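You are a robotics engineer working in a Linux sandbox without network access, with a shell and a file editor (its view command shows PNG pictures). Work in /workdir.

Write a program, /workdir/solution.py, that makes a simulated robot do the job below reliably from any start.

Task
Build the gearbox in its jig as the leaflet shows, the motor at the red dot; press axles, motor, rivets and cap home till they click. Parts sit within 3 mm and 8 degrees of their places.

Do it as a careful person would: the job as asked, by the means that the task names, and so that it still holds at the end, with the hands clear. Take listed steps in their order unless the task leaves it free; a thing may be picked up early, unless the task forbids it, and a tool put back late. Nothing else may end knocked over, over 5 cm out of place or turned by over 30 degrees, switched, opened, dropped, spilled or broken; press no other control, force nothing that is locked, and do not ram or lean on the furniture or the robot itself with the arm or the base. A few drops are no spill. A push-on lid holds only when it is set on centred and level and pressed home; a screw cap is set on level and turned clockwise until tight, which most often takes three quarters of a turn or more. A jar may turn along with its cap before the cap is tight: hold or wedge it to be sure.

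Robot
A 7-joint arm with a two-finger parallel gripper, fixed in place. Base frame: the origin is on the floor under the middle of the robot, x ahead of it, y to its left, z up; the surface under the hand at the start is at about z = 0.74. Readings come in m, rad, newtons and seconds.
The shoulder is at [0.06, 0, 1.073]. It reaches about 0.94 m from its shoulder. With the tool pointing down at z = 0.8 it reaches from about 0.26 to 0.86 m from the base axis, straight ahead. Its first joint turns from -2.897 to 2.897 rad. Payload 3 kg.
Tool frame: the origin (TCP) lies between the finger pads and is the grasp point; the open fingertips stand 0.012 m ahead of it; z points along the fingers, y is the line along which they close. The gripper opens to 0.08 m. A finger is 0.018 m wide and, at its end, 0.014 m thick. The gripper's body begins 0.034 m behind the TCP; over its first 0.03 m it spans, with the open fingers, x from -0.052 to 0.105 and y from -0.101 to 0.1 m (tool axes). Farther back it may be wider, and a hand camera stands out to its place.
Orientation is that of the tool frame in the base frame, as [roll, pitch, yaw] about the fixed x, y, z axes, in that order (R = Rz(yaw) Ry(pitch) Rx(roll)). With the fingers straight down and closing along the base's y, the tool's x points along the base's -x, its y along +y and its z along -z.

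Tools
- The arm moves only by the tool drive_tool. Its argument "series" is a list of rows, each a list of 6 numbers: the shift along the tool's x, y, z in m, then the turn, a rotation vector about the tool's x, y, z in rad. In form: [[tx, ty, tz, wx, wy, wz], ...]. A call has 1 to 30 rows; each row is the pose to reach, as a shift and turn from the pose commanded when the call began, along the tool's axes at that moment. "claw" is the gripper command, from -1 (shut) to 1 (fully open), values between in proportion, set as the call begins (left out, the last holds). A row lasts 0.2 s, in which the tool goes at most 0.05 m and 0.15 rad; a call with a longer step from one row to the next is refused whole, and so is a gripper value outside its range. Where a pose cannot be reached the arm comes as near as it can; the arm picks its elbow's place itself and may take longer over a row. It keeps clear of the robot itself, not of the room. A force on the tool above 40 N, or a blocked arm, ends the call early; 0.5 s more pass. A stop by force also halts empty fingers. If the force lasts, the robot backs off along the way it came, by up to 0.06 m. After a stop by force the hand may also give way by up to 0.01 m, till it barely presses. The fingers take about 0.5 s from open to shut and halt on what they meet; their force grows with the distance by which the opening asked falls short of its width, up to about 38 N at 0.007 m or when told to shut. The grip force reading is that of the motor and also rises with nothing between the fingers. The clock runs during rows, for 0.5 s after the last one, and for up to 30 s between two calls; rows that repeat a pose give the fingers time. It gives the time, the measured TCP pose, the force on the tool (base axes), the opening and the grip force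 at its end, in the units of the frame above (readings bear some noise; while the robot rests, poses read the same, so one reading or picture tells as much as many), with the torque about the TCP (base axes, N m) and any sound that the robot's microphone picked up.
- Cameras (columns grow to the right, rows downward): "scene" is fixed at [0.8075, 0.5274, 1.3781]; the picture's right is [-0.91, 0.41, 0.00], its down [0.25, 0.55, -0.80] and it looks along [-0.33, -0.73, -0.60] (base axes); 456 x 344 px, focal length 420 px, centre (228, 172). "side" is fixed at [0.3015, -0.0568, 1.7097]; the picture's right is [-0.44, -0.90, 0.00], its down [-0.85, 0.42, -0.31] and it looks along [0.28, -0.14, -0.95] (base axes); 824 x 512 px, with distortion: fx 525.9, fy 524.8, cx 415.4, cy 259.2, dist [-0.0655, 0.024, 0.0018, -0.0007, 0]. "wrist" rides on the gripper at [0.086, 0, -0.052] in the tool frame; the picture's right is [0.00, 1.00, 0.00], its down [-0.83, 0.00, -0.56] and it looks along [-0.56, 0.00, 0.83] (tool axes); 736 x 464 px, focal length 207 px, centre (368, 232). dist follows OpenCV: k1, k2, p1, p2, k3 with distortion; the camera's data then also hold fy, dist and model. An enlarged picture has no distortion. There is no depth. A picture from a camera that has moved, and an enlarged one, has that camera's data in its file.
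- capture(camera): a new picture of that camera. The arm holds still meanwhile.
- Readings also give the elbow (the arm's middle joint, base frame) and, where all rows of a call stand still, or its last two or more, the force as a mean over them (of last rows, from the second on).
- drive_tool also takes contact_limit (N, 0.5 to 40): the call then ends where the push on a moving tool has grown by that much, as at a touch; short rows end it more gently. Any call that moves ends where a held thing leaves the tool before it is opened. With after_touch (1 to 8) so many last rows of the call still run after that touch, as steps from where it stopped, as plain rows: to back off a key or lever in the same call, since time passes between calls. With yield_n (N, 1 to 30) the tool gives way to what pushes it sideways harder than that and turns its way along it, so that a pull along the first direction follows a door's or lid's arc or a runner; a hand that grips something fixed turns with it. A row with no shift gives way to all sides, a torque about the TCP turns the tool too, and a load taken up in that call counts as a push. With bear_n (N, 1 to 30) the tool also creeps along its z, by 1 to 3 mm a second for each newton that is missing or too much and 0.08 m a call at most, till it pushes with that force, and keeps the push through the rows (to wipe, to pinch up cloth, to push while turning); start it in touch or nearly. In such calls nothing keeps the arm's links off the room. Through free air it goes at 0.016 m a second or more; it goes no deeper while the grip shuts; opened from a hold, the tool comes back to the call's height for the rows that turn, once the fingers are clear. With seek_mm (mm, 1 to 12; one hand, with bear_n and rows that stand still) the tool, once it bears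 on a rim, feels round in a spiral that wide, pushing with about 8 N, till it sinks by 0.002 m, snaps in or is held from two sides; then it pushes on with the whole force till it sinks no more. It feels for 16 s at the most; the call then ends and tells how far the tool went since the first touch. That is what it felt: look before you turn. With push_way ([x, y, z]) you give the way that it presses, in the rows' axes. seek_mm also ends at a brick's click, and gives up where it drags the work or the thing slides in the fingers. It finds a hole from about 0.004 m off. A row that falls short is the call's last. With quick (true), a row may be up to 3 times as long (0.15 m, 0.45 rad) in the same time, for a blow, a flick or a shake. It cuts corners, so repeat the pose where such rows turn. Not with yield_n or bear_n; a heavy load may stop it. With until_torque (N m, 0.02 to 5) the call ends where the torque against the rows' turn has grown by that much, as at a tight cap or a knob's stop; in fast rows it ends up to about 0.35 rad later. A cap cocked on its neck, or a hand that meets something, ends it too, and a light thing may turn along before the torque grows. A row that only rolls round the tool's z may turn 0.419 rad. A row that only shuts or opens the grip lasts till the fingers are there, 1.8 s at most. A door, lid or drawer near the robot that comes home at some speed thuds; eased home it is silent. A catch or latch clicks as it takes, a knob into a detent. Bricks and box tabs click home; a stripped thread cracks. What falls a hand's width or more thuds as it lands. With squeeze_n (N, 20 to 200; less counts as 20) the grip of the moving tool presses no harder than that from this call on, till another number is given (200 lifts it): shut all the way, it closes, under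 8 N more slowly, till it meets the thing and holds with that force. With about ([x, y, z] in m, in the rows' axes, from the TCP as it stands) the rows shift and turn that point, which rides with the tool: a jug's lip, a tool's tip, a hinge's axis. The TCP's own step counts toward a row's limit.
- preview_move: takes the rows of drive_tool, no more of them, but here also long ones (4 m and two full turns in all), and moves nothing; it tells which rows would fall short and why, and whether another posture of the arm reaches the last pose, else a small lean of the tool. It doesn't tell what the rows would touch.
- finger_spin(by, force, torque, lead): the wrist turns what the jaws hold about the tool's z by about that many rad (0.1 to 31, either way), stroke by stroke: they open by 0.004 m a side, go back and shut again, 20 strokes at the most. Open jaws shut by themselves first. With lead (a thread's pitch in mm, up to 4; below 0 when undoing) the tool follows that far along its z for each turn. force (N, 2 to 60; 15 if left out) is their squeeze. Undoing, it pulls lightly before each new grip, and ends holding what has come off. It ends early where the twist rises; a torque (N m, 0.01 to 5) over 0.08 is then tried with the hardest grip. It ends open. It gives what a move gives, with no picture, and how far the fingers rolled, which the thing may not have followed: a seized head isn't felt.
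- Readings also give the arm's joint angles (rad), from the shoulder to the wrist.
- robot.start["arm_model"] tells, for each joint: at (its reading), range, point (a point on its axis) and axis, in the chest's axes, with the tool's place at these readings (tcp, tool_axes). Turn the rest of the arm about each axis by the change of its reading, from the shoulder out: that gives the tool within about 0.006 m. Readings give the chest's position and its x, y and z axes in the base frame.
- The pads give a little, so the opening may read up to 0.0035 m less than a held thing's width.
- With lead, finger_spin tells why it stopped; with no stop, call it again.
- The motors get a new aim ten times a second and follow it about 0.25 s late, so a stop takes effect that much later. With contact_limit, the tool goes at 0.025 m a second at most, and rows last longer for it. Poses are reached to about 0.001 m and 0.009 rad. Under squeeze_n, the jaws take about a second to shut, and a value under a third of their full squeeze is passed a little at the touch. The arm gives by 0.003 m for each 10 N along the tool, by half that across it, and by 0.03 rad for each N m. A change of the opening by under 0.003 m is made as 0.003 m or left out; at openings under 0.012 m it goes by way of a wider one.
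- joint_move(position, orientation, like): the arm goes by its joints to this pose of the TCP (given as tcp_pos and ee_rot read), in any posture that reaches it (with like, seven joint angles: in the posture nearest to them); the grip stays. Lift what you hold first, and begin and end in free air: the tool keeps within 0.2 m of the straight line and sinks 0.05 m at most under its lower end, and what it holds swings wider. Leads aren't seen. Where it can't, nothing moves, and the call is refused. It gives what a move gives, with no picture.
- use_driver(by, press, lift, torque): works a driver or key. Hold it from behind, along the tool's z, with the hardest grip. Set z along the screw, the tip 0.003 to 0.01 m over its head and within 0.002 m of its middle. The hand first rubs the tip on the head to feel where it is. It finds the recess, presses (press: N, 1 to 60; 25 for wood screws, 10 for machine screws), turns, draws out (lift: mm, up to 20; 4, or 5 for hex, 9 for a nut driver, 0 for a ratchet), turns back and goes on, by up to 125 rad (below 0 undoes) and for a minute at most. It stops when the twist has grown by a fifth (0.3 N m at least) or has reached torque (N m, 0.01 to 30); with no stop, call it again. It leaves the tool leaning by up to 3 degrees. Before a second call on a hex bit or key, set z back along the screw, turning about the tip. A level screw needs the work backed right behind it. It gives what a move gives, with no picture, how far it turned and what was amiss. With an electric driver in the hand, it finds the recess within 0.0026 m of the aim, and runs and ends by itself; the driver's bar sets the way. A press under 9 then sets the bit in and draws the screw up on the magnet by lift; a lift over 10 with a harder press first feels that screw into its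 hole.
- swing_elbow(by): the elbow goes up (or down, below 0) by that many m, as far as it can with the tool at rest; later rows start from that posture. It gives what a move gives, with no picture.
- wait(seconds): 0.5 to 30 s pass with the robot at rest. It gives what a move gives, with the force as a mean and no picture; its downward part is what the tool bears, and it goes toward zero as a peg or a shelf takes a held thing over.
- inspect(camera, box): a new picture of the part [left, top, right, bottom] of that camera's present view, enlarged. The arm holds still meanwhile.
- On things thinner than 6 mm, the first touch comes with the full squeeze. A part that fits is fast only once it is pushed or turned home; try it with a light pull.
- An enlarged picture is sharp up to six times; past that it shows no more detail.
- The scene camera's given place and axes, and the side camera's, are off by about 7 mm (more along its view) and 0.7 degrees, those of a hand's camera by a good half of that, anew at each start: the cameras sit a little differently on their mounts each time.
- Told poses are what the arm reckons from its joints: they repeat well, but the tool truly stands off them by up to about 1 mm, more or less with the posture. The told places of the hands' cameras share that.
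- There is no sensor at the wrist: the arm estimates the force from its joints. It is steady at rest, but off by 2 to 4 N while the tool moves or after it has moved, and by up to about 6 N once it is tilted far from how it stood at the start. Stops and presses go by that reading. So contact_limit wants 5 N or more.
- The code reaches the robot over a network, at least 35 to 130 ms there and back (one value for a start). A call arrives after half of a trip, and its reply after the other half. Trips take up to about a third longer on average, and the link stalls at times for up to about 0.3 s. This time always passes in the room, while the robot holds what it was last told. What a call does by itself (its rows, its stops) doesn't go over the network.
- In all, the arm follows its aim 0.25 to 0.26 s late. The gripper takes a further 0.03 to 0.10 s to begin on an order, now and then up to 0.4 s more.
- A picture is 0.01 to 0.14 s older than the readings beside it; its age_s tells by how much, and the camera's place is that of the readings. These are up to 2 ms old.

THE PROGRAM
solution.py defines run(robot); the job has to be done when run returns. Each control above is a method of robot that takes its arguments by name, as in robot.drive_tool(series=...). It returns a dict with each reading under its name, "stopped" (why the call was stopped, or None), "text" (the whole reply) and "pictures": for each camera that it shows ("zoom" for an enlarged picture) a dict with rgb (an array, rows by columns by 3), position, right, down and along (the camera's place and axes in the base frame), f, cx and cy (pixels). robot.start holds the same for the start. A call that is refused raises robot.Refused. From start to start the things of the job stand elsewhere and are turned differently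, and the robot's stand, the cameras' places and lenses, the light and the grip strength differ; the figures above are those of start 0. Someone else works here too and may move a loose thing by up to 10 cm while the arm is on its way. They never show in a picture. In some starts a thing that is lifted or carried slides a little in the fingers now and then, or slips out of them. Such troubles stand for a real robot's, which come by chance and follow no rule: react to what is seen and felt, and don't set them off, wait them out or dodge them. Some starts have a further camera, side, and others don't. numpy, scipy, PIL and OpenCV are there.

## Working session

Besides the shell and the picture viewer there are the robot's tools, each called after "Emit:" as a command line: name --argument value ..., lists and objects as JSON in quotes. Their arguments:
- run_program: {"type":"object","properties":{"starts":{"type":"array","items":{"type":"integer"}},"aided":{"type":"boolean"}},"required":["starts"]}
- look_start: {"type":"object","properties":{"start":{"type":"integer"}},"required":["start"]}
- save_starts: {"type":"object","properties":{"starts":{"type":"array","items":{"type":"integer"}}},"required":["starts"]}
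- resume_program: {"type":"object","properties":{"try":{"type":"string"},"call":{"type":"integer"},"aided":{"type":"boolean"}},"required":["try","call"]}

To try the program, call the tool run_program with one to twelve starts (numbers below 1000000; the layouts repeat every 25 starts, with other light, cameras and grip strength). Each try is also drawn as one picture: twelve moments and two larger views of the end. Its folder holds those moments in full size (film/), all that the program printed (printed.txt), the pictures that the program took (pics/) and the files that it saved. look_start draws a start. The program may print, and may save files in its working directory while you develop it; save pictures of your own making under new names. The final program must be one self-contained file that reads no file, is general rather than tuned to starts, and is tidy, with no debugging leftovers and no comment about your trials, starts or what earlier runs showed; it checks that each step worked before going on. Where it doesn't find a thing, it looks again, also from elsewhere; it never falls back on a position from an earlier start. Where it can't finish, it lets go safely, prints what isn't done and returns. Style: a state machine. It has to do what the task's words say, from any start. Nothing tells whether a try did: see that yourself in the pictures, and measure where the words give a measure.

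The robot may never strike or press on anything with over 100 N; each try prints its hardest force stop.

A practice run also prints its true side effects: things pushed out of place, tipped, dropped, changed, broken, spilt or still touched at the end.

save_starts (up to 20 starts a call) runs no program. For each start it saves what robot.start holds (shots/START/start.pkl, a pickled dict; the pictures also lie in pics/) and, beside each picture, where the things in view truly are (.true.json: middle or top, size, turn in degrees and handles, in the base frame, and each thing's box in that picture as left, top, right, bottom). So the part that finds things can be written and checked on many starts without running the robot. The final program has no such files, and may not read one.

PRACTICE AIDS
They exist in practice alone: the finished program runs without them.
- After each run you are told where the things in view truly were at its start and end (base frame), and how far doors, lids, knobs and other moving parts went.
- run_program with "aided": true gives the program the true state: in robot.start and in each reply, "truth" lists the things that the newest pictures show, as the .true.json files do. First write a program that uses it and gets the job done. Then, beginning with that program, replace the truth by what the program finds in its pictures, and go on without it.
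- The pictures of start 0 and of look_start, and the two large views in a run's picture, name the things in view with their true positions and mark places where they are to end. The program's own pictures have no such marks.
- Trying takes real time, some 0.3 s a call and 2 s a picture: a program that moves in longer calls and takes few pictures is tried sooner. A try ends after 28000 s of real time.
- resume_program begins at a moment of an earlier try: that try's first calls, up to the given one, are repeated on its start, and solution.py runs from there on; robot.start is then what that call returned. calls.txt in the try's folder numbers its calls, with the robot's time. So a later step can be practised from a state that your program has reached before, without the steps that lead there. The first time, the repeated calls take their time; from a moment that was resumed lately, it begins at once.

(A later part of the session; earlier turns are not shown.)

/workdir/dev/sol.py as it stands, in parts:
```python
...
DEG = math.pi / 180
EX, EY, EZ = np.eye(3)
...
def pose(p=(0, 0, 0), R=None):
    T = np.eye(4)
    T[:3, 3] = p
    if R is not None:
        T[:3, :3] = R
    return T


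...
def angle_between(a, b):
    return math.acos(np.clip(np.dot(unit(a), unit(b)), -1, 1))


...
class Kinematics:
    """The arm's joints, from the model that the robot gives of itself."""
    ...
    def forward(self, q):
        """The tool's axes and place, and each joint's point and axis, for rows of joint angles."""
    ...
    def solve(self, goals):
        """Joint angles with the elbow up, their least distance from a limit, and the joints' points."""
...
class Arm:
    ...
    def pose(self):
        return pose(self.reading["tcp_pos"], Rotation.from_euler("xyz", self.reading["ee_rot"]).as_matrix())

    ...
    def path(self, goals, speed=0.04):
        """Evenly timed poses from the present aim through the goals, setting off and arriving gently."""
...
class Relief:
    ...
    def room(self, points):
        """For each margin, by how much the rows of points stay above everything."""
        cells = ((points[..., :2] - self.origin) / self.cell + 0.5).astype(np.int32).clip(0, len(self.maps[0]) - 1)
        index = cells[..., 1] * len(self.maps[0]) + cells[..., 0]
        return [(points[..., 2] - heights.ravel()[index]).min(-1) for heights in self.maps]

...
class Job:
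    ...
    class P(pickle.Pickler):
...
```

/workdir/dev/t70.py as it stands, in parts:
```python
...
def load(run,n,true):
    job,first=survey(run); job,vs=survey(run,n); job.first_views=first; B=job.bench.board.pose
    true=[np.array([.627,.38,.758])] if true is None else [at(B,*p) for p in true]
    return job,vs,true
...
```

Emit:
run_program --starts '[23,24,1,7,18,19]'

```text
start 23: the program ran to its end; ended at 1191 s after 617 calls; force stops 0; side effects: none; picture: runs/036_start23/film.png
truly, at the start (base frame, m): grey gear case middle [0.514, 0.0, 0.757], turned 141.0 degrees; white gear middle [0.775, -0.002, 0.758], turned -90.0 degrees; white gear middle [0.775, -0.052, 0.758], turned -90.0 degrees; white gear middle [0.775, -0.102, 0.758], turned -90.0 degrees; orange output gear middle [0.785, -0.229, 0.762], turned -134.0 degrees; long red sleeve middle [0.675, 0.096, 0.745], turned -90.0 degrees; middle yellow sleeve middle [0.549, -0.313, 0.746], turned -128.0 degrees; short blue sleeve middle [0.757, -0.317, 0.744], turned 7.0 degrees; blue top plate middle [0.53, -0.169, 0.75], turned -97.0 degrees; black feed roller middle [0.709, 0.158, 0.746], turned -106.0 degrees; small motor middle [0.693, -0.023, 0.754], turned -125.0 degrees; black push rivet middle [0.704, -0.305, 0.745], turned 53.0 degrees; black push rivet middle [0.637, -0.091, 0.751], turned 39.0 degrees; black push rivet middle [0.7, -0.108, 0.751], turned 18.0 degrees; black push rivet middle [0.791, -0.156, 0.754], turned -7.0 degrees; green shaft cap middle [0.861, -0.306, 0.744], turned 9.0 degrees
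truly, at the end (base frame, m): grey gear case middle [0.62, 0.148, 0.765], turned -90.0 degrees; white gear middle [0.62, 0.178, 0.762], turned -45.0 degrees; white gear middle [0.62, 0.154, 0.766], turned -46.0 degrees; white gear middle [0.62, 0.13, 0.77], turned -17.0 degrees; orange output gear middle [0.62, 0.106, 0.786], turned -112.0 degrees; long red sleeve middle [0.62, 0.178, 0.773], turned -149.0 degrees; middle yellow sleeve middle [0.62, 0.154, 0.775], turned 1.0 degrees; short blue sleeve middle [0.62, 0.13, 0.777], turned 46.0 degrees; blue top plate middle [0.62, 0.148, 0.783], turned -90.0 degrees; black feed roller middle [0.62, 0.107, 0.791], turned 75.0 degrees; steel axle middle [0.62, 0.13, 0.769], turned -44.0 degrees; small motor middle [0.62, 0.201, 0.772], turned -89.0 degrees; black push rivet middle [0.641, 0.088, 0.784], turned -76.0 degrees; black push rivet middle [0.599, 0.208, 0.784], turned -150.0 degrees; black push rivet middle [0.641, 0.209, 0.784], turned 20.0 degrees; black push rivet middle [0.599, 0.087, 0.784], turned 14.0 degrees
The gearbox is built.
built 20 cpu 308 {'SEARCH': 0, 'LOCATE': 27, 'PICK': 31, 'PRESS': 10}

start 24: the program ran to its end; ended at 1265 s after 700 calls; force stops 0; side effects: none; picture: runs/036_start24/film.png
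truly, at the start (base frame, m): grey gear case middle [0.491, -0.192, 0.757], turned -133.0 degrees; white gear middle [0.775, -0.202, 0.758], turned -90.0 degrees; white gear middle [0.775, -0.252, 0.758], turned -90.0 degrees; white gear middle [0.775, -0.302, 0.758], turned -90.0 degrees; orange output gear middle [0.775, -0.352, 0.77], turned -90.0 degrees; long red sleeve middle [0.384, -0.201, 0.748], turned 177.0 degrees; middle yellow sleeve middle [0.725, -0.403, 0.752], turned 155.0 degrees; short blue sleeve middle [0.385, -0.374, 0.744], turned 40.0 degrees; blue top plate middle [0.584, -0.405, 0.75], turned -91.0 degrees; black feed roller middle [0.801, -0.487, 0.75], turned -124.0 degrees; small motor middle [0.726, -0.106, 0.748], turned 29.0 degrees; black push rivet middle [0.721, -0.367, 0.751], turned 78.0 degrees; black push rivet middle [0.713, -0.501, 0.745], turned 61.0 degrees; black push rivet middle [0.623, -0.535, 0.745], turned 143.0 degrees; black push rivet middle [0.428, -0.294, 0.745], turned -18.0 degrees; green shaft cap middle [0.793, -0.138, 0.744], turned 64.0 degrees
truly, at the end (base frame, m): grey gear case middle [0.62, -0.052, 0.765], turned -90.0 degrees; white gear middle [0.62, -0.022, 0.762], turned -121.0 degrees; white gear middle [0.62, -0.046, 0.766], turned -121.0 degrees; white gear middle [0.62, -0.07, 0.77], turned -105.0 degrees; orange output gear middle [0.62, -0.094, 0.786], turned -90.0 degrees; long red sleeve middle [0.62, -0.022, 0.773], turned 135.0 degrees; middle yellow sleeve middle [0.621, -0.046, 0.775], turned -130.0 degrees; short blue sleeve middle [0.62, -0.07, 0.777], turned 41.0 degrees; blue top plate middle [0.621, -0.052, 0.783], turned -90.0 degrees; black feed roller middle [0.62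, -0.093, 0.791], turned 89.0 degrees; steel axle middle [0.62, -0.07, 0.769], turned -94.0 degrees; small motor middle [0.62, 0.001, 0.772], turned 89.0 degrees; black push rivet middle [0.641, 0.009, 0.784], turned 30.0 degrees; black push rivet middle [0.599, -0.112, 0.784], turned -15.0 degrees; black push rivet middle [0.641, -0.112, 0.784], turned 15.0 degrees; black push rivet middle [0.599, 0.009, 0.784], turned 180.0 degrees
The gearbox is built.
built 20 cpu 274 {'SEARCH': 1, 'LOCATE': 30, 'PICK': 35, 'PRESS': 11}

start 1: the program ran to its end; ended at 1109 s after 620 calls; force stops 0; side effects: none; picture: runs/036_start1/film.png
truly, at the start (base frame, m): grey gear case middle [0.462, 0.252, 0.757], turned -137.0 degrees; white gear middle [0.656, 0.511, 0.758], turned -45.0 degrees; white gear middle [0.691, 0.476, 0.758], turned -45.0 degrees; white gear middle [0.727, 0.44, 0.758], turned -45.0 degrees; orange output gear middle [0.762, 0.405, 0.77], turned -45.0 degrees; long red sleeve middle [0.837, 0.356, 0.754], turned 160.0 degrees; middle yellow sleeve middle [0.633, 0.411, 0.752], turned -148.0 degrees; blue top plate middle [0.71, 0.185, 0.75], turned -47.0 degrees; black feed roller middle [0.604, 0.181, 0.746], turned 57.0 degrees; small motor middle [0.584, 0.56, 0.748], turned -15.0 degrees; black push rivet middle [0.653, 0.147, 0.745], turned -164.0 degrees; black push rivet middle [0.536, 0.422, 0.746], turned -148.0 degrees; black push rivet middle [0.356, 0.448, 0.745], turned -130.0 degrees; black push rivet middle [0.591, 0.315, 0.745], turned -152.0 degrees; green shaft cap middle [0.86, 0.216, 0.744], turned 169.0 degrees; plate rest middle [0.71, 0.185, 0.744], turned -47.0 degrees
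truly, at the end (base frame, m): grey gear case middle [0.44, 0.508, 0.765], turned -45.0 degrees; white gear middle [0.419, 0.529, 0.762], turned -31.0 degrees; white gear middle [0.436, 0.512, 0.766], turned 15.0 degrees; white gear middle [0.453, 0.495, 0.77], turned 3.0 degrees; orange output gear middle [0.47, 0.478, 0.786], turned -31.0 degrees; long red sleeve middle [0.419, 0.529, 0.773], turned -109.0 degrees; middle yellow sleeve middle [0.436, 0.512, 0.775], turned -72.0 degrees; blue top plate middle [0.441, 0.508, 0.783], turned -45.0 degrees; black feed roller middle [0.604, 0.181, 0.746], turned 57.0 degrees; small motor middle [0.403, 0.545, 0.772], turned -45.0 degrees; black push rivet middle [0.653, 0.147, 0.745], turned -164.0 degrees; black push rivet middle [0.383, 0.535, 0.784], turned -133.0 degrees; black push rivet middle [0.32, 0.426, 0.745], turned 90.0 degrees; green shaft cap middle [0.395, 0.35, 0.744], turned -39.0 degrees; beige parts board middle [0.706, 0.384, 0.749], turned -45.0 degrees; plate rest middle [0.71, 0.185, 0.744], turned -47.0 degrees
Not built in: rivet, rivet, rivet, roller, cap
built 15 cpu 245 {'SEARCH': 2, 'LOCATE': 24, 'PICK': 26, 'PRESS': 6}

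start 7: the program ran to its end; ended at 1111 s after 594 calls; force stops 1, the hardest at 40 N; side effects: none; picture: runs/036_start7/film.png
truly, at the start (base frame, m): grey gear case middle [0.469, -0.097, 0.757], turned 69.0 degrees; white gear middle [0.775, -0.102, 0.758], turned -90.0 degrees; white gear middle [0.775, -0.152, 0.758], turned -90.0 degrees; white gear middle [0.775, -0.202, 0.758], turned -90.0 degrees; orange output gear middle [0.802, -0.285, 0.762], turned -93.0 degrees; long red sleeve middle [0.813, -0.362, 0.748], turned -111.0 degrees; middle yellow sleeve middle [0.694, -0.43, 0.746], turned -94.0 degrees; short blue sleeve middle [0.817, -0.418, 0.744], turned -6.0 degrees; blue top plate middle [0.496, -0.329, 0.75], turned -62.0 degrees; black feed roller middle [0.584, -0.177, 0.746], turned -95.0 degrees; small motor middle [0.752, -0.018, 0.748], turned 136.0 degrees; black push rivet middle [0.603, -0.276, 0.745], turned -89.0 degrees; black push rivet middle [0.441, -0.202, 0.745], turned 78.0 degrees; black push rivet middle [0.658, -0.343, 0.751], turned -138.0 degrees; black push rivet middle [0.694, 0.011, 0.745], turned -127.0 degrees; green shaft cap middle [0.526, 0.068, 0.744], turned -58.0 degrees
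truly, at the end (base frame, m): grey gear case middle [0.62, 0.047, 0.765], turned -90.0 degrees; white gear middle [0.62, 0.077, 0.762], turned -38.0 degrees; white gear middle [0.62, 0.053, 0.766], turned -30.0 degrees; white gear middle [0.62, 0.029, 0.77], turned -32.0 degrees; orange output gear middle [0.62, 0.005, 0.787], turned -77.0 degrees; long red sleeve middle [0.62, 0.077, 0.773], turned -32.0 degrees; middle yellow sleeve middle [0.62, 0.053, 0.775], turned 43.0 degrees; short blue sleeve middle [0.62, 0.029, 0.777], turned 25.0 degrees; blue top plate middle [0.621, 0.047, 0.783], turned -90.0 degrees; black feed roller middle [0.621, 0.005, 0.791], turned -80.0 degrees; steel axle middle [0.62, 0.029, 0.769], turned -30.0 degrees; small motor middle [0.621, 0.1, 0.773], turned 88.0 degrees; black push rivet middle [0.641, -0.013, 0.784], turned -60.0 degrees; black push rivet middle [0.599, -0.013, 0.784], turned -126.0 degrees; black push rivet middle [0.641, 0.108, 0.784], turned 0.0 degrees; black push rivet middle [0.599, 0.108, 0.784], turned -135.0 degrees
The gearbox is built.
built 20 cpu 300 {'SEARCH': 0, 'LOCATE': 26, 'PICK': 30, 'PRESS': 10}

start 18: the program ran to its end; ended at 1261 s after 650 calls; force stops 0; side effects: none; picture: runs/036_start18/film.png
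truly, at the start (base frame, m): grey gear case middle [0.44, 0.435, 0.757], turned 127.0 degrees; white gear middle [0.62, 0.617, 0.758], turned -45.0 degrees; white gear middle [0.656, 0.582, 0.758], turned -45.0 degrees; white gear middle [0.691, 0.546, 0.758], turned -45.0 degrees; orange output gear middle [0.716, 0.469, 0.762], turned 103.0 degrees; long red sleeve middle [0.535, 0.451, 0.748], turned -59.0 degrees; middle yellow sleeve middle [0.528, 0.229, 0.746], turned 134.0 degrees; short blue sleeve middle [0.586, 0.397, 0.744], turned -10.0 degrees; blue top plate middle [0.637, 0.269, 0.75], turned -44.0 degrees; black feed roller middle [0.49, 0.655, 0.746], turned 42.0 degrees; small motor middle [0.436, 0.585, 0.756], turned -113.0 degrees; black push rivet middle [0.514, 0.476, 0.745], turned 90.0 degrees; black push rivet middle [0.664, 0.425, 0.751], turned 126.0 degrees; black push rivet middle [0.683, 0.359, 0.751], turned -33.0 degrees; black push rivet middle [0.536, 0.596, 0.745], turned 34.0 degrees; green shaft cap middle [0.854, 0.36, 0.744], turned 91.0 degrees
truly, at the end (base frame, m): grey gear case middle [0.405, 0.613, 0.765], turned -45.0 degrees; white gear middle [0.384, 0.635, 0.762], turned -14.0 degrees; white gear middle [0.401, 0.617, 0.766], turned 30.0 degrees; white gear middle [0.418, 0.6, 0.77], turned 30.0 degrees; orange output gear middle [0.435, 0.584, 0.786], turned 147.0 degrees; long red sleeve middle [0.384, 0.635, 0.773], turned 62.0 degrees; middle yellow sleeve middle [0.401, 0.618, 0.775], turned -157.0 degrees; short blue sleeve middle [0.418, 0.601, 0.777], turned -56.0 degrees; blue top plate middle [0.406, 0.613, 0.783], turned -45.0 degrees; black feed roller middle [0.436, 0.584, 0.791], turned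 -138.0 degrees; steel axle middle [0.418, 0.601, 0.769], turned 0.0 degrees; small motor middle [0.368, 0.651, 0.772], turned -42.0 degrees; black push rivet middle [0.377, 0.671, 0.784], turned -71.0 degrees; black push rivet middle [0.433, 0.556, 0.784], turned -90.0 degrees; black push rivet middle [0.463, 0.585, 0.784], turned 0.0 degrees; black push rivet middle [0.348, 0.641, 0.784], turned -142.0 degrees
The gearbox is built.
built 20 cpu 348 {'SEARCH': 0, 'LOCATE': 28, 'PICK': 33, 'PRESS': 11}

start 19: the program ran to its end; ended at 1442 s after 746 calls; force stops 1, the hardest at 40 N; side effects: none; picture: runs/036_start19/film.png
truly, at the start (base frame, m): grey gear case middle [0.39, 0.061, 0.757], turned 32.0 degrees; white gear middle [0.775, -0.002, 0.758], turned -90.0 degrees; white gear middle [0.775, -0.052, 0.758], turned -90.0 degrees; white gear middle [0.775, -0.102, 0.758], turned -90.0 degrees; orange output gear middle [0.764, -0.218, 0.762], turned 81.0 degrees; long red sleeve middle [0.715, 0.088, 0.748], turned -89.0 degrees; middle yellow sleeve middle [0.641, -0.065, 0.752], turned -4.0 degrees; short blue sleeve middle [0.713, -0.085, 0.75], turned -111.0 degrees; blue top plate middle [0.442, -0.191, 0.75], turned -116.0 degrees; black feed roller middle [0.849, -0.308, 0.746], turned 177.0 degrees; small motor middle [0.699, -0.027, 0.754], turned -166.0 degrees; black push rivet middle [0.814, -0.319, 0.745], turned 95.0 degrees; black push rivet middle [0.414, -0.161, 0.745], turned 137.0 degrees; black push rivet middle [0.63, -0.29, 0.745], turned -156.0 degrees; black push rivet middle [0.703, -0.119, 0.751], turned -24.0 degrees; green shaft cap middle [0.525, -0.144, 0.744], turned 137.0 degrees
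truly, at the end (base frame, m): grey gear case middle [0.62, 0.147, 0.765], turned -90.0 degrees; white gear middle [0.621, 0.177, 0.762], turned -46.0 degrees; white gear middle [0.621, 0.153, 0.766], turned -53.0 degrees; white gear middle [0.62, 0.129, 0.77], turned -30.0 degrees; orange output gear middle [0.621, 0.105, 0.787], turned 129.0 degrees; middle yellow sleeve middle [0.62, 0.153, 0.775], turned 41.0 degrees; short blue sleeve middle [0.62, 0.129, 0.777], turned -90.0 degrees; blue top plate middle [0.621, 0.147, 0.783], turned -90.0 degrees; black feed roller middle [0.621, 0.104, 0.791], turned -30.0 degrees; steel axle middle [0.62, 0.129, 0.769], turned -46.0 degrees; small motor middle [0.62, 0.2, 0.772], turned 90.0 degrees; black push rivet middle [0.599, 0.208, 0.784], turned -87.0 degrees; black push rivet middle [0.641, 0.208, 0.784], turned -90.0 degrees; black push rivet middle [0.641, 0.087, 0.784], turned -15.0 degrees; black push rivet middle [0.599, 0.087, 0.784], turned -95.0 degrees; green shaft cap middle [0.621, 0.105, 0.802], turned 168.0 degrees
The gearbox is built.
built 20 cpu 458 {'SEARCH': 2, 'LOCATE': 30, 'PICK': 33, 'PRESS': 10}
```

```bash
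cd /workdir; python dev/an.py 036 | cut -c1-420; tail -45 runs/036_start1/trace.txt | cut -c1-330
```

```text
== 036_start1 
30 case: L30(.72 t0) seat0.1,0/0 
49 axle: L49(.71 t0) seat0.0,0/0 P14 * L71(.69 t0) seat0.0,0/0 P15 * L93(.71 t0) seat0.0,0/0 P16 * L119(.71 t0) seat0.0,0/0 P15 * 
141 white gear: L141(.79 t0) seat0.7,0/0 L160(.73 t0) seat0.7,0/0 L179(.75 t0) seat1.1,4/4 A190(h.88 d0.4 r4 g.71) 
201 output gear: L201(.80 t0) seat0.1,8/8 
220 motor: L220(.79 t90) lying10.1,4/4 L234(.78 t91) holder6.1,48/43 CARRY244>SEARCH SEARCH246 L264(.75 t90) holder9.1,48/42 A275(h.61 d1.6 r3 g.71) L281(.58 t0) seat0.8,0/0 C(0.1 1.4 0.3) home0.9,0/0 P17 * 
313 red sleeve: L313(.85 t0) seat1.0,25/25 A324(h.92 d1.3 r0 g.74) 
332 yellow sleeve: L332(.75 t0) seat0.1,0/0 
351 blue sleeve: L351(.80 t0) seat0.2,0/0 A362(h.90 d1.9 r1 g.68) 
370 cap: L370(.89 t0) upright6.8,30/30 
385 plate: L385(.85 t0) seat0.2,0/0 A396(h.93 d1.9 r2 g.65) 
404 rivet: L404(.85 t90) lying9.6,0/0 L418(.78 t90) holder7.9,52/38 L435(.75 t0) seat0.3,0/0 CARRY448>SEARCH SEARCH449 L467(.76 t55) seat2.7,34/21 C(0.1 1.3 0.2) home0.3,0/0 P15 * L499(.81 t90) lying9.4,0/0 L513(.82 t90) holder11.8,30/60 x BLOCKED527 BLOCKED527 BLOCKED531 x BLOCKED534 BLOCKED534 BLOCKED538 x BLOCKED541 BLOCKED541 x BLOCKED548 BLOCKED548 x BLOCKED555 BLOCKED555 BLOCKED559 x BLOCKED562 BLOCKED562 BLOCK
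== 036_start18 
30 motor: L30(.51 t91) lying9.6,4/3 
44 case: L44(.74 t0) seat0.3,4/4 
64 axle: L64(.70 t0) seat0.0,0/0 P15 * L86(.70 t0) seat0.0,0/0 P15 * L108(.69 t0) seat0.0,0/0 P16 * L130(.70 t0) seat0.0,0/0 P14 * 
152 white gear: L152(.64 t0) seat1.7,16/16 L171(.66 t0) seat1.7,16/16 L190(.72 t0) seat1.8,16/16 
209 output gear: L209(.72 t0) seat0.1,8/8 
228 motor: L228(.71 t89) holder6.0,48/41 L245(.58 t0) seat0.7,0/0 C(0.1 0.8 1.9) home0.9,0/0 P15 * 
277 red sleeve: L277(.91 t0) seat0.1,0/0 
296 yellow sleeve: L296(.89 t0) seat0.1,0/0 
315 blue sleeve: L315(.90 t0) seat0.3,0/0 A326(h.89 d2.1 r0 g.69) 
334 cap: L334(.88 t0) rake8.9,34/6 L359(.87 t0) upright3.6,8/8 
374 plate: L374(.86 t0) seat0.3,4/4 
393 rivet: L393(.75 t90) lying11.2,4/4 L407(.77 t90) seat6.4,52/38 x x C(0.2 1.6 0.5) home0.3,0/0 P15 * L456(.69 t89) holder7.6,50/39 L473(.72 t0) seat0.3,0/0 A484(h.84 d2.5 r0 g.64) P38 C(0.0 1.6 0.3) home0.3,0/0 P14 * L514(.70 t90) lying10.5,0/0 L528(.80 t90) seat5.3,48/42 C(0.0 1.3 0.2) home0.3,0/0 P15 * L560(.75 t90) lying10.9,0/0 L574(.79 t90) seat5.5,50/40 C(0.0 1.3 0.1) home0.3,0/0 P14 * 
606 roller: L606(.86 t0) seat0.3,0/0 
627 cap: L627(.90 t0) seat0.2,0/0 A638(h.87 d1.1 r1 g.73) P16 *
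== 036_start19 
30 case: L30(.16 t0)>SEARCH SEARCH34 L52(.77 t0) seat0.3,4/4 
71 axle: L71(.72 t0) seat0.0,0/0 P17 * L96(.71 t0) seat0.0,0/0 P17 * L118(.73 t0) seat0.0,0/0 P17 * L140(.73 t0) seat0.0,0/0 P16 * 
162 white gear: L162(.79 t0) seat0.6,0/0 L181(.82 t0) seat0.6,0/0 CARRY191>SEARCH SEARCH193 L211(.79 t14) seat0.9,12/2 L230(.79 t0) seat0.6,0/0 
249 output gear: L249(.81 t0) seat0.0,0/0 A260(h.74 d1.6 r0 g.77) 
268 motor: L268(.76 t88) holder7.6,34/54 L287(.71 t0) seat0.8,0/0 C(0.2 1.2 0.7) home0.9,0/0 P15 * 
320 red sleeve: L320(.93 t0) seat0.1,0/0 A331(h.95 d1.1 r1 g.84) 
339 yellow sleeve: L339(.82 t0) seat0.0,0/0 
358 blue sleeve: L358(.82 t0) seat0.2,0/0 A369(h.93 d2.5 r1 g.76) 
377 rivet: L377(.85 t90) rake12.0,34/6 L400(.81 t90) lying9.6,4/4 
415 roller: L415(.73 t0) rake10.8,45/3 L439(.88 t0) upright8.9,48/48 
457 rivet: L457(.84 t90) aside11.4,0/0 
471 plate: L471(.92 t0) seat0.2,4/4 
490 rivet: L490(.82 t90) holder7.6,50/40 L510(.77 t0) seat0.3,0/0 x x x x x P29 * L587(.84 t90) seat6.2,50/40 C(0.0 1.4 0.4 ) home0.3,0/0 P16 * L623(.75 t90) seat5.4,50/40 C(0.2 1.4 0.3) home0.3,0/0 P17 * L658(.84 t90) lying10.2,0/0 L672(.82 t90) seat5.5,50/40 C(0.1 1.3 0.2) home0.3,0/0 P17 * 
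705 roller: L705(.89 t0) seat0.0,0/0 
724 cap: L724(.91 t0) seat0.2,0/0 P9 *
== 036_start23 
34 case: L34(.72 t0) seat0.1,0/0 
53 axle: L53(.68 t0) seat0.0,0/0 P17 * L75(.64 t0) seat0.0,0/0 P18 * L100(.69 t0) seat0.0,0/0 P18 * L122(.66 t0) seat0.0,0/0 P18 * 
144 white gear: L144(.77 t0) seat0.6,0/0 L163(.81 t0) seat0.6,0/0 L182(.80 t0) seat0.6,0/0 
201 output gear: L201(.80 t0) seat0.0,0/0 
220 motor: L220(.73 t88) holder8.7,45/43 L237(.61 t0) seat0.7,0/0 C(0.2 1.1 0.8) home0.9,0/0 P18 * 
269 red sleeve: L269(.87 t90) upright7.3,34/46 L285(.90 t0) seat0.1,0/0 
304 yellow sleeve: L304(.89 t0) seat0.1,4/4 
324 blue sleeve: L324(.91 t0) seat0.4,4/4 
343 cap: L343(.80 t0) rake12.5,38/3 L365(.83 t0) upright4.7,16/16 
384 plate: L384(.83 t0) seat0.3,4/4 A395(h.25 d0.9 r16 g.55) A398(h.85 d0.2 r0 g.00) 
406 rivet: L406(.83 t90) holder8.5,52/38 L423(.73 t0) seat0.3,0/0 A434(h.71 d0.5 r4 g.65) P18 * L446(.77 t90) seat6.0,48/42 C(0.1 1.5 0.5) home0.3,0/0 P16 * L480(.68 t180) lying10.6,48/27 L495(.69 t90) seat5.4,50/40 C(0.1 1.2 0.3 ) home0.3,0/0 P17 * L527(.77 t90) lying11.0,25/25 L542(.66 t90) seat5.5,48/42 C(0.0 1.2 0.2) home0.3,0/0 P16 * 
574 roller: L574(.86 t0) seat0.3,0/0 
595 cap: L595(.87 t0) seat0.2,0/0 A606(h.82 d1.3 r2 g.67) P12 *
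== 036_start24 
26 case: L26(.71 t0) seat0.2,0/0 
45 axle: L45(.71 t0) seat0.0,0/0 P16 * L70(.71 t0) seat0.0,0/0 CARRY80>SEARCH SEARCH82 L100(.75 t73) lying10.2,20/3 L114(.85 t90) holder7.1,48/42 L133(.69 t3) seat0.0,0/0 A144(h.66 d1.4 r1 g.78) P17 * L160(.70 t0) seat0.0,0/0 x x P14 * L201(.72 t0) seat0.0,0/0 P15 * 
226 white gear: L226(.81 t0) seat0.6,0/0 L245(.79 t0) seat0.6,0/0 L264(.80 t0) seat0.6,0/0 
283 output gear: L283(.79 t0) seat0.0,4/4 
302 motor: L302(.73 t90) holder6.8,30/60 L319(.65 t0) seat0.9,0/0 C(0.1 1.0 0.3) home0.9,0/0 P36 C(0.2 1.0 0.4) home0.9,0/0 P18 * 
367 red sleeve: L367(.90 t0) seat0.1,0/0 
386 yellow sleeve: L386(.81 t0) seat0.0,0/0 
405 blue sleeve: L405(.90 t0) seat0.2,0/0 
424 roller: L424(.84 t25) aside15.3,42/42 
440 rivet: L440(.81 t90) aside17.9,16/16 
454 plate: L454(.88 t0) seat0.2,0/0 
473 rivet: L473(.79 t90) lying9.2,0/0 L487(.82 t90) holder7.9,50/40 L507(.74 t0) seat0.3,0/0 P17 * L529(.63 t90) seat7.5,48/42 A543(h.86 d1.9 r0 g.67) C(0.0 1.4 0.5) home0.3,0/0 P18 * L565(.81 t90) lying9.5,0/0 L579(.80 t90) seat5.8,50/40 C(0.0 1.2 0.2 ) home0.3,0/0 P19 * L611(.86 t90) aside11.9,8/8 L625(.82 t90) seat5.4,50/40 C(0.0 1.4 0.1) home0.3,0/0 P19 * 
659 roller: L659(.87 t0) seat0.0,0/0 
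678 cap: L678(.91 t0) seat0.3,4/4 P9 *
== 036_start7 
26 case: L26(.74 t0) seat0.2,0/0 
45 axle: L45(.71 t0) seat0.0,0/0 P16 * L67(.70 t0) seat0.0,0/0 P17 * L92(.71 t0) seat0.0,0/0 A103(h.91 d1.4 r0 g.71) P16 * L114(.70 t0) seat0.0,0/0 P16 * 
139 white gear: L139(.77 t0) seat0.6,0/0 L158(.81 t0) seat0.6,0/0 L177(.79 t0) seat0.6,0/0 
196 output gear: L196(.79 t0) seat0.0,4/4 
215 motor: L215(.73 t91) lying9.9,0/1 L229(.71 t90) seat5.5,30/60 C(0.1 1. 1.8) home0.9,0/0 P35 * 
264 red sleeve: L264(.85 t0) seat0.8,16/16 A276(h.94 d1.2 r3 g.69) 
284 yellow sleeve: L284(.86 t0) seat0.3,12/12 A295(h.96 d1.8 r0 g.71) 
303 blue sleeve: L303(.90 t0) rake10.4,30/8 L327(.91 t0) seat0.6,4/4 
347 rivet: L347(.67 t90) lying12.4,0/0 
361 plate: L361(.86 t0) seat0.1,0/0 
380 rivet: L380(.80 t90) lying10.7,4/4 L395(.82 t90) lying13.3,0/0 L410(.79 t90) holder10.6,50/40 L427(.75 t0) seat0.3,0/0 P15 * L453(.81 t90) seat7.5,48/42 C(0.1 1.3 0.2) home0.3,0/0 P16 * L486(.81 t90) seat5.6,48/42 C(0.0 1.3 0.4) home0.3,0/0 P17 * L518(.79 t89) seat5.9,48/41 C(0.0 1.4 0.2) home0.3,0/0 P15 * 
550 roller: L550(.88 t0) seat0.0,0/0 
572 cap: L572(.90 t0) seat0.2,0/0 A583(h.86 d1.1 r2 g.73) P12 *
    #563 ['contact_limit=7'] row 5: the arm was blocked (f  p=[718.1 283.6 792.9] F=[-1. -1.  1.] 
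    #566 ['contact_limit=7'] row 14: the arm was blocked (  p=[718.  284.3 781.1] F=[ 0. -2.  1.] 
    #568 [] row 4: the arm was blocked (f  p=[717.8 285.2 782.3] F=[-3. -4.  1.] 
[569] ALIGN->INSERT rivet b=[ 87.87 -51.61  39.89] t1 q3=-1.08 cpu=0.3 t=1042
    register met=0.85 d=[-0.36 -0.59  0.14] r=-0.09
    hand 0.96 0.91 0.92 0.92 0.90 0.96 0.96 0.96 d=[ 0.01  0.   -0.01] r=[0.   0.06 0.01]
[572] INSERT->ALIGN rivet b=[ 87.87 -51.61  39.89] t1 q3=-1.09 cpu=0.0 t=1048
    #573 ['contact_limit=7'] row 3: the arm was blocked (f  p=[718.7 282.2 778.3] F=[-1. -0.  2.] 
    #575 [] row 3: the arm was blocked (f  p=[719.3 283.8 779.8] F=[-2. -1.  2.] 
[576] ALIGN->INSERT rivet b=[ 89.76 -52.46  36.05] t1 q3=-1.08 cpu=0.3 t=1050
    register met=0.86 d=[-0.41 -0.29  0.37] r=-0.09
    hand 0.95 0.91 0.92 0.91 0.90 0.95 0.96 0.95 d=[ 0.    0.   -0.01] r=[-0.   -0.08 -0.01]
[579] INSERT->ALIGN rivet b=[ 89.76 -52.46  36.05] t1 q3=-1.09 cpu=0.0 t=1054
    #580 ['contact_limit=7'] row 4: the arm was blocked (f  p=[716.3 280.6 779. ] F=[ 0. -1.  0.] 
    #581 [] row 4: the arm was blocked (f  p=[716.8 281.6 780.4] F=[-2. -2.  0.] 
[582] ALIGN->INSERT rivet b=[ 89.77 -55.85  37.11] t1 q3=-1.09 cpu=0.3 t=1056
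    register met=0.86 d=[-0.55 -0.23  0.47] r=-0.04
    hand 0.96 0.91 0.92 0.91 0.90 0.96 0.96 0.96 d=[-0.01  0.01 -0.01] r=[-0.   -0.06 -0.01]
    #585 [] row 4: the arm was blocked (f  p=[717.1 280.1 780.2] F=[-1. -2.  1.] 
[585] INSERT->ALIGN rivet b=[ 89.77 -55.85  37.11] t1 q3=-1.10 cpu=0.0 t=1061
    #586 ['contact_limit=7'] row 5: the arm was blocked (f  p=[717.6 281.3 781.2] F=[-1. -2.  0.] 
    #588 [] row 3: the arm was blocked (f  p=[718.4 282.7 782.8] F=[-1. -2. -1.] 
[589] ALIGN->INSERT rivet b=[ 89.71 -53.85  39.37] t2 q3=-1.08 cpu=0.3 t=1064
    register met=0.86 d=[-0.46 -0.47  0.5 ] r=-0.04
    hand 0.96 0.91 0.92 0.92 0.91 0.96 0.96 0.96 d=[ 0.02 -0.   -0.  ] r=[0.   0.01 0.  ]
    #592 [] row 6: the arm was blocked (f  p=[715.3 282.  776.7] F=[-0. -2.  1.] 
[592] INSERT->ALIGN rivet b=[ 89.71 -53.85  39.37] t2 q3=-1.09 cpu=0.0 t=1069
    #593 ['contact_limit=7'] row 5: the arm was blocked (f  p=[715.7 282.6 777. ] F=[-2. -2.  1.] 
    #595 [] row 3: the arm was blocked (f  p=[716.1 284.  777.9] F=[-1. -2.  1.] 
[596] ALIGN->INSERT rivet b=[ 87.45 -54.3   34.33] t0 q3=-1.09 cpu=0.3 t=1071
    register met=0.86 d=[-0.33 -0.35  0.32] r=-0.11
    hand 0.96 0.90 0.92 0.91 0.89 0.96 0.96 0.96 d=[-0.02 -0.    0.02] r=[0.   0.05 0.01]
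[599] INSERT->ALIGN rivet b=[ 87.45 -54.3   34.33] t0 q3=-1.09 cpu=0.0 t=1076
    #600 ['contact_limit=7'] row 3: the arm was blocked (f  p=[716.8 284.1 777.6] F=[-2. -2.  2.] 
    #602 [] row 3: the arm was blocked (f  p=[717.6 285.4 779. ] F=[-1. -1.  1.] 
[603] ALIGN->INSERT rivet b=[ 87.35 -52.3   35.78] t1 q3=-1.09 cpu=0.3 t=1078
    register met=0.86 d=[-0.26 -0.37  0.16] r=-0.13
    hand 0.95 0.91 0.92 0.91 0.90 0.95 0.95 0.95 d=[ 0.04  0.   -0.03] r=[-0.    0.01 -0.  ]
    #606 [] row 6: the arm was blocked; t  p=[715.1 279.9 776.6] F=[-0. -2.  1.] 
[606] INSERT->WITHDRAW rivet b=[ 87.35 -52.3   35.78] t1 q3=-1.09 cpu=0.0 t=1084
    #607 ['contact_limit=7'] row 5: the arm was blocked (f  p=[716.1 280.9 776.8] F=[-2. -3.  1.] 
    #609 [] row 3: the arm was blocked (f  p=[717.2 282.5 778. ] F=[-1. -3.  2.] 
[610] WITHDRAW->FINISH rivet b=[ 88.95 -55.79  54.64] t1 q3=-1.10 cpu=0.0 t=1085
[611] FINISH->DONE rivet b=[-302.86 -242.74    4.29] t63 q3=-0.66 cpu=0.2 t=1109
    #616 ['contact_limit=7'] row 9: the force on the tool   p=[319.1 426.4 757.1] F=[2. 0. 0.] 
```

```bash
cd /workdir && python - <<'E'
import pickle,numpy as np
np.set_printoptions(precision=3,suppress=True,linewidth=200)
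L=pickle.load(open('runs/036_start1/log.pkl','rb'))
s=pickle.load(open('runs/036_start1/start.pkl','rb'))
print([j['range'] for j in s['arm_model']['joints']] if 'joints' in s['arm_model'] else s['arm_model'])
for n in range(513,536):
    nm,kw,r=L[n]
    if nm=='drive_tool': print(n,len(kw['series']),np.array(r['joint angles']),np.array(r['tcp_pos']),np.array(r['elbow']),r['stopped'])
print(L[527][2]['text'])
E
cat src/e_arm.py
```

```text
{'at': [0.55275, -0.19792, 0.0007, 2.32059, 0.00087, 1.02032, 0.55344], 'range': [[-2.86234, 2.86234], [-1.72788, 1.72788], [-2.86234, 2.86234], [0.10472, 3.03687], [-2.86234, 2.86234], [-0.57596, 3.12414], [-3.64774, 2.07694]], 'point': [[0.06, 0.0, 0.0], [0.06, 0.0, 0.0], [0.0071, -0.0326, 0.3098], [0.0759, 0.0099, 0.3261], [0.3909, 0.2045, 0.195], [0.3909, 0.2045, 0.195], [0.4656, 0.2507, 0.0879]], 'axis': [[0.0, 0.0, 1.0], [-0.525, 0.8511, 0.0], [-0.1674, -0.1032, 0.9805], [-0.5256, 0.8507, -0.0002], [0.7245, 0.4475, -0.5242], [-0.5252, 0.851, 0.0006], [-0.0015, -0.0002, -1.0]], 'slides': [False, False, False, False, False, False, False], 'tcp': [0.4655, 0.2507, -0.0121], 'tool_axes': [[-1.0, 0.0004, 0.0015], [0.0004, 1.0, -0.0002], [-0.0015, -0.0002, -1.0]]}
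513 6 [ 1.218  0.452 -0.166  2.368  0.227  0.332  1.377] [0.322 0.425 0.778] [0.146 0.194 1.322] None
514 17 [ 0.911  0.344  0.024  2.353 -0.012  0.449 -0.079] [0.363 0.413 0.825] [0.171 0.147 1.343] None
516 7 [ 1.045  0.344  0.063  2.353 -0.042  0.449  0.119] [0.285 0.459 0.825] [0.148 0.162 1.343] None
518 21 [ 0.223  0.599  0.649  2.3    0.335  0.497 -2.117] [0.325 0.424 0.781] [0.276 0.1   1.297] None
520 3 [ 0.251  0.62   0.623  2.292  0.349  0.483 -2.135] [0.324 0.424 0.771] [0.279 0.106 1.291] None
521 8 [ 0.262  0.66   0.607  2.279  0.337  0.459 -2.14 ] [0.325 0.423 0.757] [0.286 0.11  1.281] None
522 1 [ 0.262  0.66   0.607  2.278  0.337  0.459 -2.138] [0.325 0.423 0.757] [0.286 0.11  1.281] None
523 6 [ 0.222  0.565  0.656  2.309  0.358  0.518 -2.122] [0.324 0.424 0.791] [0.268 0.099 1.305] None
524 23 [ 1.318  1.426 -1.033  1.894 -0.073 -0.468 -1.758] [0.716 0.28  0.782] [0.209 0.291 1.077] None
527 5 [ 1.323  1.464 -1.038  1.881 -0.044 -0.475 -1.749] [0.716 0.28  0.774] [0.207 0.291 1.065] None
528 7 [ 1.323  1.478 -1.04   1.873 -0.035 -0.473 -1.744] [0.716 0.28  0.772] [0.207 0.291 1.061] stopped in row 7: the arm was blocked (forearm on something outside); the commanded pose is now the measured one
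529 4 [ 1.323  1.477 -1.038  1.871 -0.037 -0.471 -1.744] [0.717 0.28  0.771] [0.207 0.291 1.061] None
530 4 [ 1.326  1.478 -1.042  1.873 -0.033 -0.475 -1.742] [0.717 0.281 0.772] [0.206 0.292 1.06 ] stopped in row 3: the arm was blocked (forearm on something outside); the commanded pose is now the measured one
531 5 [ 1.325  1.471 -1.042  1.876 -0.037 -0.475 -1.744] [0.717 0.281 0.775] [0.207 0.292 1.063] None
534 4 [ 1.353  1.508 -1.065  1.885  0.003 -0.482 -1.735] [0.716 0.28  0.778] [0.2   0.295 1.053] stopped in row 4: the arm was blocked (forearm on something outside); the commanded pose is now the measured one
535 11 [ 1.347  1.506 -1.065  1.878  0.003 -0.478 -1.733] [0.718 0.281 0.779] [0.201 0.294 1.053] stopped in row 4: the arm was blocked (forearm on something outside); the commanded pose is now the measured one
time: 988.8
tcp_pos: [0.7162, 0.2795, 0.7741]
ee_rot: [-3.138, -1.051, 0.0]
force: [-0.8, -1.4, 1.7]
ft_torque: [-0.18, 0.29, 0.31]
finger_gap: 0.0086
finger_force: 22.6
joint angles: [1.323, 1.464, -1.038, 1.881, -0.044, -0.475, -1.749]
elbow: [0.207, 0.291, 1.0648]
joints allow a turn about the tool's z of: [4.887, -2.618]
chest position: [0.0, -0.0, 1.0731]
chest axes: [[1.0, 0.0, 0.0], [0.0, 1.0, 0.0], [0.0, 0.0, 1.0]]
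# ---------------------------------------------------------------- the arm

DOWN = np.diag([-1.0, 1.0, -1.0])


def turn_matrices(axis, angles):
    K = np.cross(np.eye(3), axis)
    return np.eye(3) + np.sin(angles)[:, None, None] * K + (1 - np.cos(angles))[:, None, None] * (K @ K)


def tool_axes(yaw, lean=(0.0, 0.0, 0.0)):
    """The fingers point down, with the camera on the side of -x turned by yaw; then the tool turns by lean."""
    return rot(lean) @ rot(EZ * yaw) @ DOWN


def yaw_and_lean(R):
    across = np.cross(-EZ, R[:3, 2])
    lean = unit(across) * angle_between(-EZ, R[:3, 2])
    return heading(rot(-lean) @ R[:3, :3] @ DOWN), lean


class Kinematics:
    """The arm's joints, from the model that the robot gives of itself."""

    def __init__(self, start):
        model = start["arm_model"]
        chest = pose(start["chest position"], np.array(start["chest axes"]).T)
        self.rest = np.array(model["at"])
        self.limits = np.array(model["range"])
        self.points = apply(chest, model["point"])
        self.axes = unit(np.array(model["axis"]) @ chest[:3, :3].T)
        self.tool = chest @ pose(model["tcp"], Rotation.from_matrix(np.array(model["tool_axes"]).T).as_matrix())
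        self.shoulder = self.points[0]

    def forward(self, q):
        """The tool's axes and place, and each joint's point and axis, for rows of joint angles."""
        R, p = np.tile(np.eye(3), (len(q), 1, 1)), np.zeros((len(q), 3))
        points, axes = [], []
        for point, axis, angles in zip(self.points, self.axes, (q - self.rest).T):
            points.append(R @ point + p)
            axes.append(R @ axis)
            R = R @ turn_matrices(axis, angles)
            p = points[-1] - R @ point
        return R @ self.tool[:3, :3], R @ self.tool[:3, 3] + p, np.stack(points, 1), np.stack(axes, 1)

    def bearing(self, p):
        return np.arctan2(p[..., 1] - self.shoulder[1], p[..., 0] - self.shoulder[0])

    def solve(self, goals):
        """Joint angles with the elbow up, their least distance from a limit, and the joints' points."""
        goals = np.asarray(goals)
        bearing = self.bearing(goals[:, :3, 3] - 0.2 * goals[:, :3, 2])
        q = np.tile([0.0, 0.5, 0.0, 1.7, 0.0, 0.95, 0.0], (len(goals), 1))
        q[:, 0] = bearing
        q[:, 6] = bearing - np.arctan2(-goals[:, 1, 0] - goals[:, 0, 1], goals[:, 1, 1] - goals[:, 0, 0])
        free = [0, 1, 3, 4, 5, 6]
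        for _ in range(16):
            R, p, points, axes = self.forward(q)
            miss = np.hstack([goals[:, :3, 3] - p,
                              0.3 * Rotation.from_matrix(goals[:, :3, :3] @ R.transpose(0, 2, 1)).as_rotvec()])
            J = np.concatenate([np.cross(axes, p[:, None] - points), 0.3 * axes], 2)[:, free]
            step = np.linalg.solve(J @ J.transpose(0, 2, 1) + 1e-4 * np.eye(6), J @ miss[..., None])[..., 0]
            q[:, free] += step / np.maximum(1, np.abs(step).max(1, keepdims=True) / 0.4)
            q[:, 3] = np.maximum(q[:, 3], 0.5)
        middle = self.limits.mean(1)
        q = middle + wrap(q - middle)
        room = np.minimum(q - self.limits[:, 0], self.limits[:, 1] - q).min(1)
        room = np.minimum(room, q[:, 3] - 0.55)
        return q, np.where(np.linalg.norm(miss, axis=1) < 1e-3, room, -1.0), points


class Arm:
    """Moves the tool through poses in the base frame and keeps track of the pose that it aims at."""

    def __init__(self, robot):
        self.robot = robot
        self.joints = Kinematics(robot.start)
        self.reading = robot.start
        self.aim = self.pose
        self.doubt = 1.0        # the aim's variance as a share of one reading's
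        self.asked = self.gap   # the opening that was last asked for
        self.clicked = False    # whether a part has snapped in since this was last cleared
        self.popped = False     # whether a part has come out of its snap since then

    @property
    def pose(self):
        return pose(self.reading["tcp_pos"], Rotation.from_euler("xyz", self.reading["ee_rot"]).as_matrix())

    @property
    def gap(self):
        return self.reading["finger_gap"]

    def drive(self, poses, gap=None, loaded=False, **options):
        """One call through the poses; tells why it was stopped, if it was."""
        steps = [inv(self.aim) @ T for T in poses]
        if gap is not None:
            self.asked = gap
            options["claw"] = float(np.clip(gap / 0.04 - 1, -1, 1))
        self.reading = self.robot.drive_tool(series=[[*S[:3, 3], *rotvec(S)] for S in steps], **options)
        for sound in re.findall("snap|click|pop", str(self.reading.get("heard"))):
            self.popped |= sound == "pop" and not self.clicked
            self.clicked = sound != "pop"
        stopped, now = self.reading["stopped"], self.pose
        pressed = loaded or "contact_limit" in options
        self.doubt += (distance(self.aim[:3, 3], poses[-1][:3, 3]) / 0.22) ** 2
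        if not stopped and not pressed and self.off(poses[-1]) > 1:
            stopped = "fell short"
        if stopped:
            self.aim, self.doubt = now, 2.0
        elif pressed:
            self.aim = poses[-1]
        else:
            share = self.doubt / (self.doubt + 1)
            error = np.r_[now[:3, 3] - poses[-1][:3, 3], rotvec(now @ inv(poses[-1]))]
            self.aim, self.doubt = nudged(poses[-1], share * error), share + 0.03
        return stopped

    def off(self, T):
        """How far the tool stands from a pose, as a share of what is usual at most."""
        now = self.pose
        return max(distance(now[:3, 3], T[:3, 3]) / (3 * MM), np.linalg.norm(rotvec(now @ inv(T))) / (1.5 * DEG))

    def follow(self, poses, **options):
        poses = [T for a, b in zip([self.aim, *poses], poses) for T in line_between(a, b, 0.045)]
        while poses:
            turned = np.cumsum([np.linalg.norm(rotvec(inv(a) @ b)) for a, b in zip([self.aim] + poses, poses)])
            count = min(30, int((turned < 2.8).sum()))
            stopped = self.drive(poses[:count], **options)
            if stopped:
                return stopped
            poses = line_between(self.aim, poses[count], 0.045) + poses[count + 1:] if poses[count:] else []
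        return None

    def path(self, goals, speed=0.04):
        """Evenly timed poses from the present aim through the goals, setting off and arriving gently."""
        stations = [self.aim, *goals]
        q = self.joints.solve(stations)[0]
        q[0] = self.reading["joint angles"]
        knots = []
        for T, angles in zip(stations, q):
            yaw, lean = yaw_and_lean(T)
            unwound = angles[0] + angles[2] - angles[6]
            offset = T[:3, 3] - self.joints.shoulder
            knots.append([math.hypot(*offset[:2]), self.joints.bearing(T[:3, 3]), offset[2],
                          unwound + wrap(yaw - unwound), *lean[:2]])
        knots = np.array(knots)
        change = np.diff(knots, axis=0)
        shift = np.hypot(np.hypot(change[:, 0], change[:, 2]), change[:, 1] * np.maximum(knots[1:, 0], knots[:-1, 0]))
        turn = np.abs(change[:, 3]) + np.linalg.norm(change[:, 4:], axis=1)
        rows = np.maximum(np.maximum(shift / speed, turn / 0.135), 1e-3)
        times = np.r_[0, np.cumsum(rows)]
        count = math.ceil(times[-1])
        even = np.linspace(0, times[-1], count + 1)
        eased = np.convolve(np.r_[0, even, times[-1], times[-1]], [0.25, 0.5, 0.25], "valid")
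        poses = []
        for t in eased:
            reach, bearing, height, yaw, *lean = (np.interp(t, times, column) for column in knots.T)
            poses.append(pose(self.joints.shoulder + reach * direction(bearing) + height * EZ, tool_axes(yaw, (*lean, 0))))
        return poses

    def move(self, *goals, speed=0.04, rest=0, **options):
        poses = self.path(goals, speed)
        return self.follow(poses + poses[-1:] * rest, **options)

    def creep(self, goal, limit=8.0, step=1.0 * MM):
        """Goes straight to a pose in short rows; stops at a touch."""
        return self.follow(line_between(self.aim, goal, step), contact_limit=limit)

    @property
    def contorted(self):
        """Whether the elbow has swung far out or the wrist has flipped over."""
        q = self.reading["joint angles"]
        return abs(q[2]) > 1.1 or q[5] < 0.05 and abs(q[4]) > 1.1

    @property
    def wrist_bend(self):
        """The turn of the tool that would straighten a wrist which is bent backward."""
        q = np.array([self.reading["joint angles"]])
        return self.joints.forward(q)[3][0, 5] * max(-q[0, 5], 0.0)

    def unwind(self, T):
        """Goes to a pose by the joints, into the usual posture. Tells whether it could."""
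        try:
            self.reading = self.robot.joint_move(position=T[:3, 3].tolist(), like=self.joints.solve([T])[0][0].tolist(),
                                                 orientation=Rotation.from_matrix(T[:3, :3]).as_euler("xyz").tolist())
        except self.robot.Refused:
            return False
        self.aim, self.doubt = self.pose, 2.0
        return not self.reading["stopped"]

    def press(self, force, travel):
        """Presses down till it clicks, has gone so far or bears with the force; then takes the load off.

        Under a load the tool gives way upward and outward, so the aim goes down and inward.
        """
        start, top, unloaded = self.aim, self.pose[2, 3], self.reading["force"][2]
        inward = -direction(self.joints.bearing(start[:3, 3]))
        depth = sunk = 0.0
        for _ in range(9):
            missing = force - (self.reading["force"][2] - unloaded)
            if missing < 1.5 or self.clicked or sunk > travel:
                break
            depths = depth + min(0.35 * missing, 4.0) * MM * np.array([0.3, 0.65, 1, 1])
            if self.drive([moved(start, 0.25 * (d - sunk) * inward - d * EZ) for d in depths], loaded=True):
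                return top - self.pose[2, 3]
            depth, sunk = depths[-1], top - self.pose[2, 3]
        self.drive([moved(start, -sunk * EZ)] * 2, loaded=True)
        return sunk

    def grip(self, gap):
        return self.drive([self.aim], gap=gap, loaded=True)
```

```bash
cd /workdir && cat > dev/t83.py <<'E'
from rp import *
from sol import *
np.set_printoptions(legacy='1.25',precision=2,suppress=True,linewidth=200)
rows=[]
for d in sorted(glob.glob('/workdir/runs/03[0-9]_start*')):
    if not os.path.exists(d+'/start.pkl') or not os.path.exists(d+'/log.pkl'): continue
    K=Kinematics(pickle.load(open(d+'/start.pkl','rb'))); L=pickle.load(open(d+'/log.pkl','rb'))
    for n,(nm,kw,r) in L.items():
        if nm!='drive_tool': continue
        T=pose(r['tcp_pos'],Rotation.from_euler('xyz',r['ee_rot']).as_matrix()); tilt=angle_between(T[:3,2],-EZ)/DEG
        blocked='blocked' in str(r['stopped'])
        if tilt<35 and not blocked: continue
        q=np.array([r['joint angles']]); P=K.forward(q)[2][0]; q0,room,P0=K.solve([T])
        o=lambda p:(lambda v:v-T[:3,2]*(v@T[:3,2]))(p-T[:3,3])
        rows.append((P[5,2]-0.74,P0[0,5,2]-0.74,angle_between(o(P[5]),o(P0[0,5]))/DEG,tilt,q[0,2],room[0],blocked,os.path.basename(d),n,str(r['stopped'])[:70]))
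rows.sort(key=lambda r:r[0]); seen=set()
for r in rows:
    k=(r[7],r[8]//25,r[6])
    if k in seen or (r[0]>0.092 and not r[6]): continue
    seen.add(k); print(f'{r[0]*1000:.0f} nominal {r[1]*1000:.0f} swing {r[2]:.0f} tilt {r[3]:.0f} q3 {r[4]:.2f} room {r[5]:.2f}',r[7],r[8],r[9] if r[6] else '')
print(np.percentile([r[2] for r in rows],[50,90,99,100]))
E
python dev/t83.py
```

```text
120 nominal 203 swing 75 tilt 60 q3 -1.04 room 0.47 036_start1 528 stopped in row 7: the arm was blocked (forearm on something outside); 
122 nominal 203 swing 74 tilt 63 q3 -1.08 room 0.45 036_start1 592 stopped in row 6: the arm was blocked (forearm on something outside); 
122 nominal 204 swing 74 tilt 63 q3 -1.09 room 0.44 036_start1 600 stopped in row 3: the arm was blocked (forearm on something outside); 
122 nominal 206 swing 75 tilt 63 q3 -1.08 room 0.44 036_start1 562 stopped in row 6: the arm was blocked (forearm on something outside); 
[  6.41  75.38 171.31 178.27]
```

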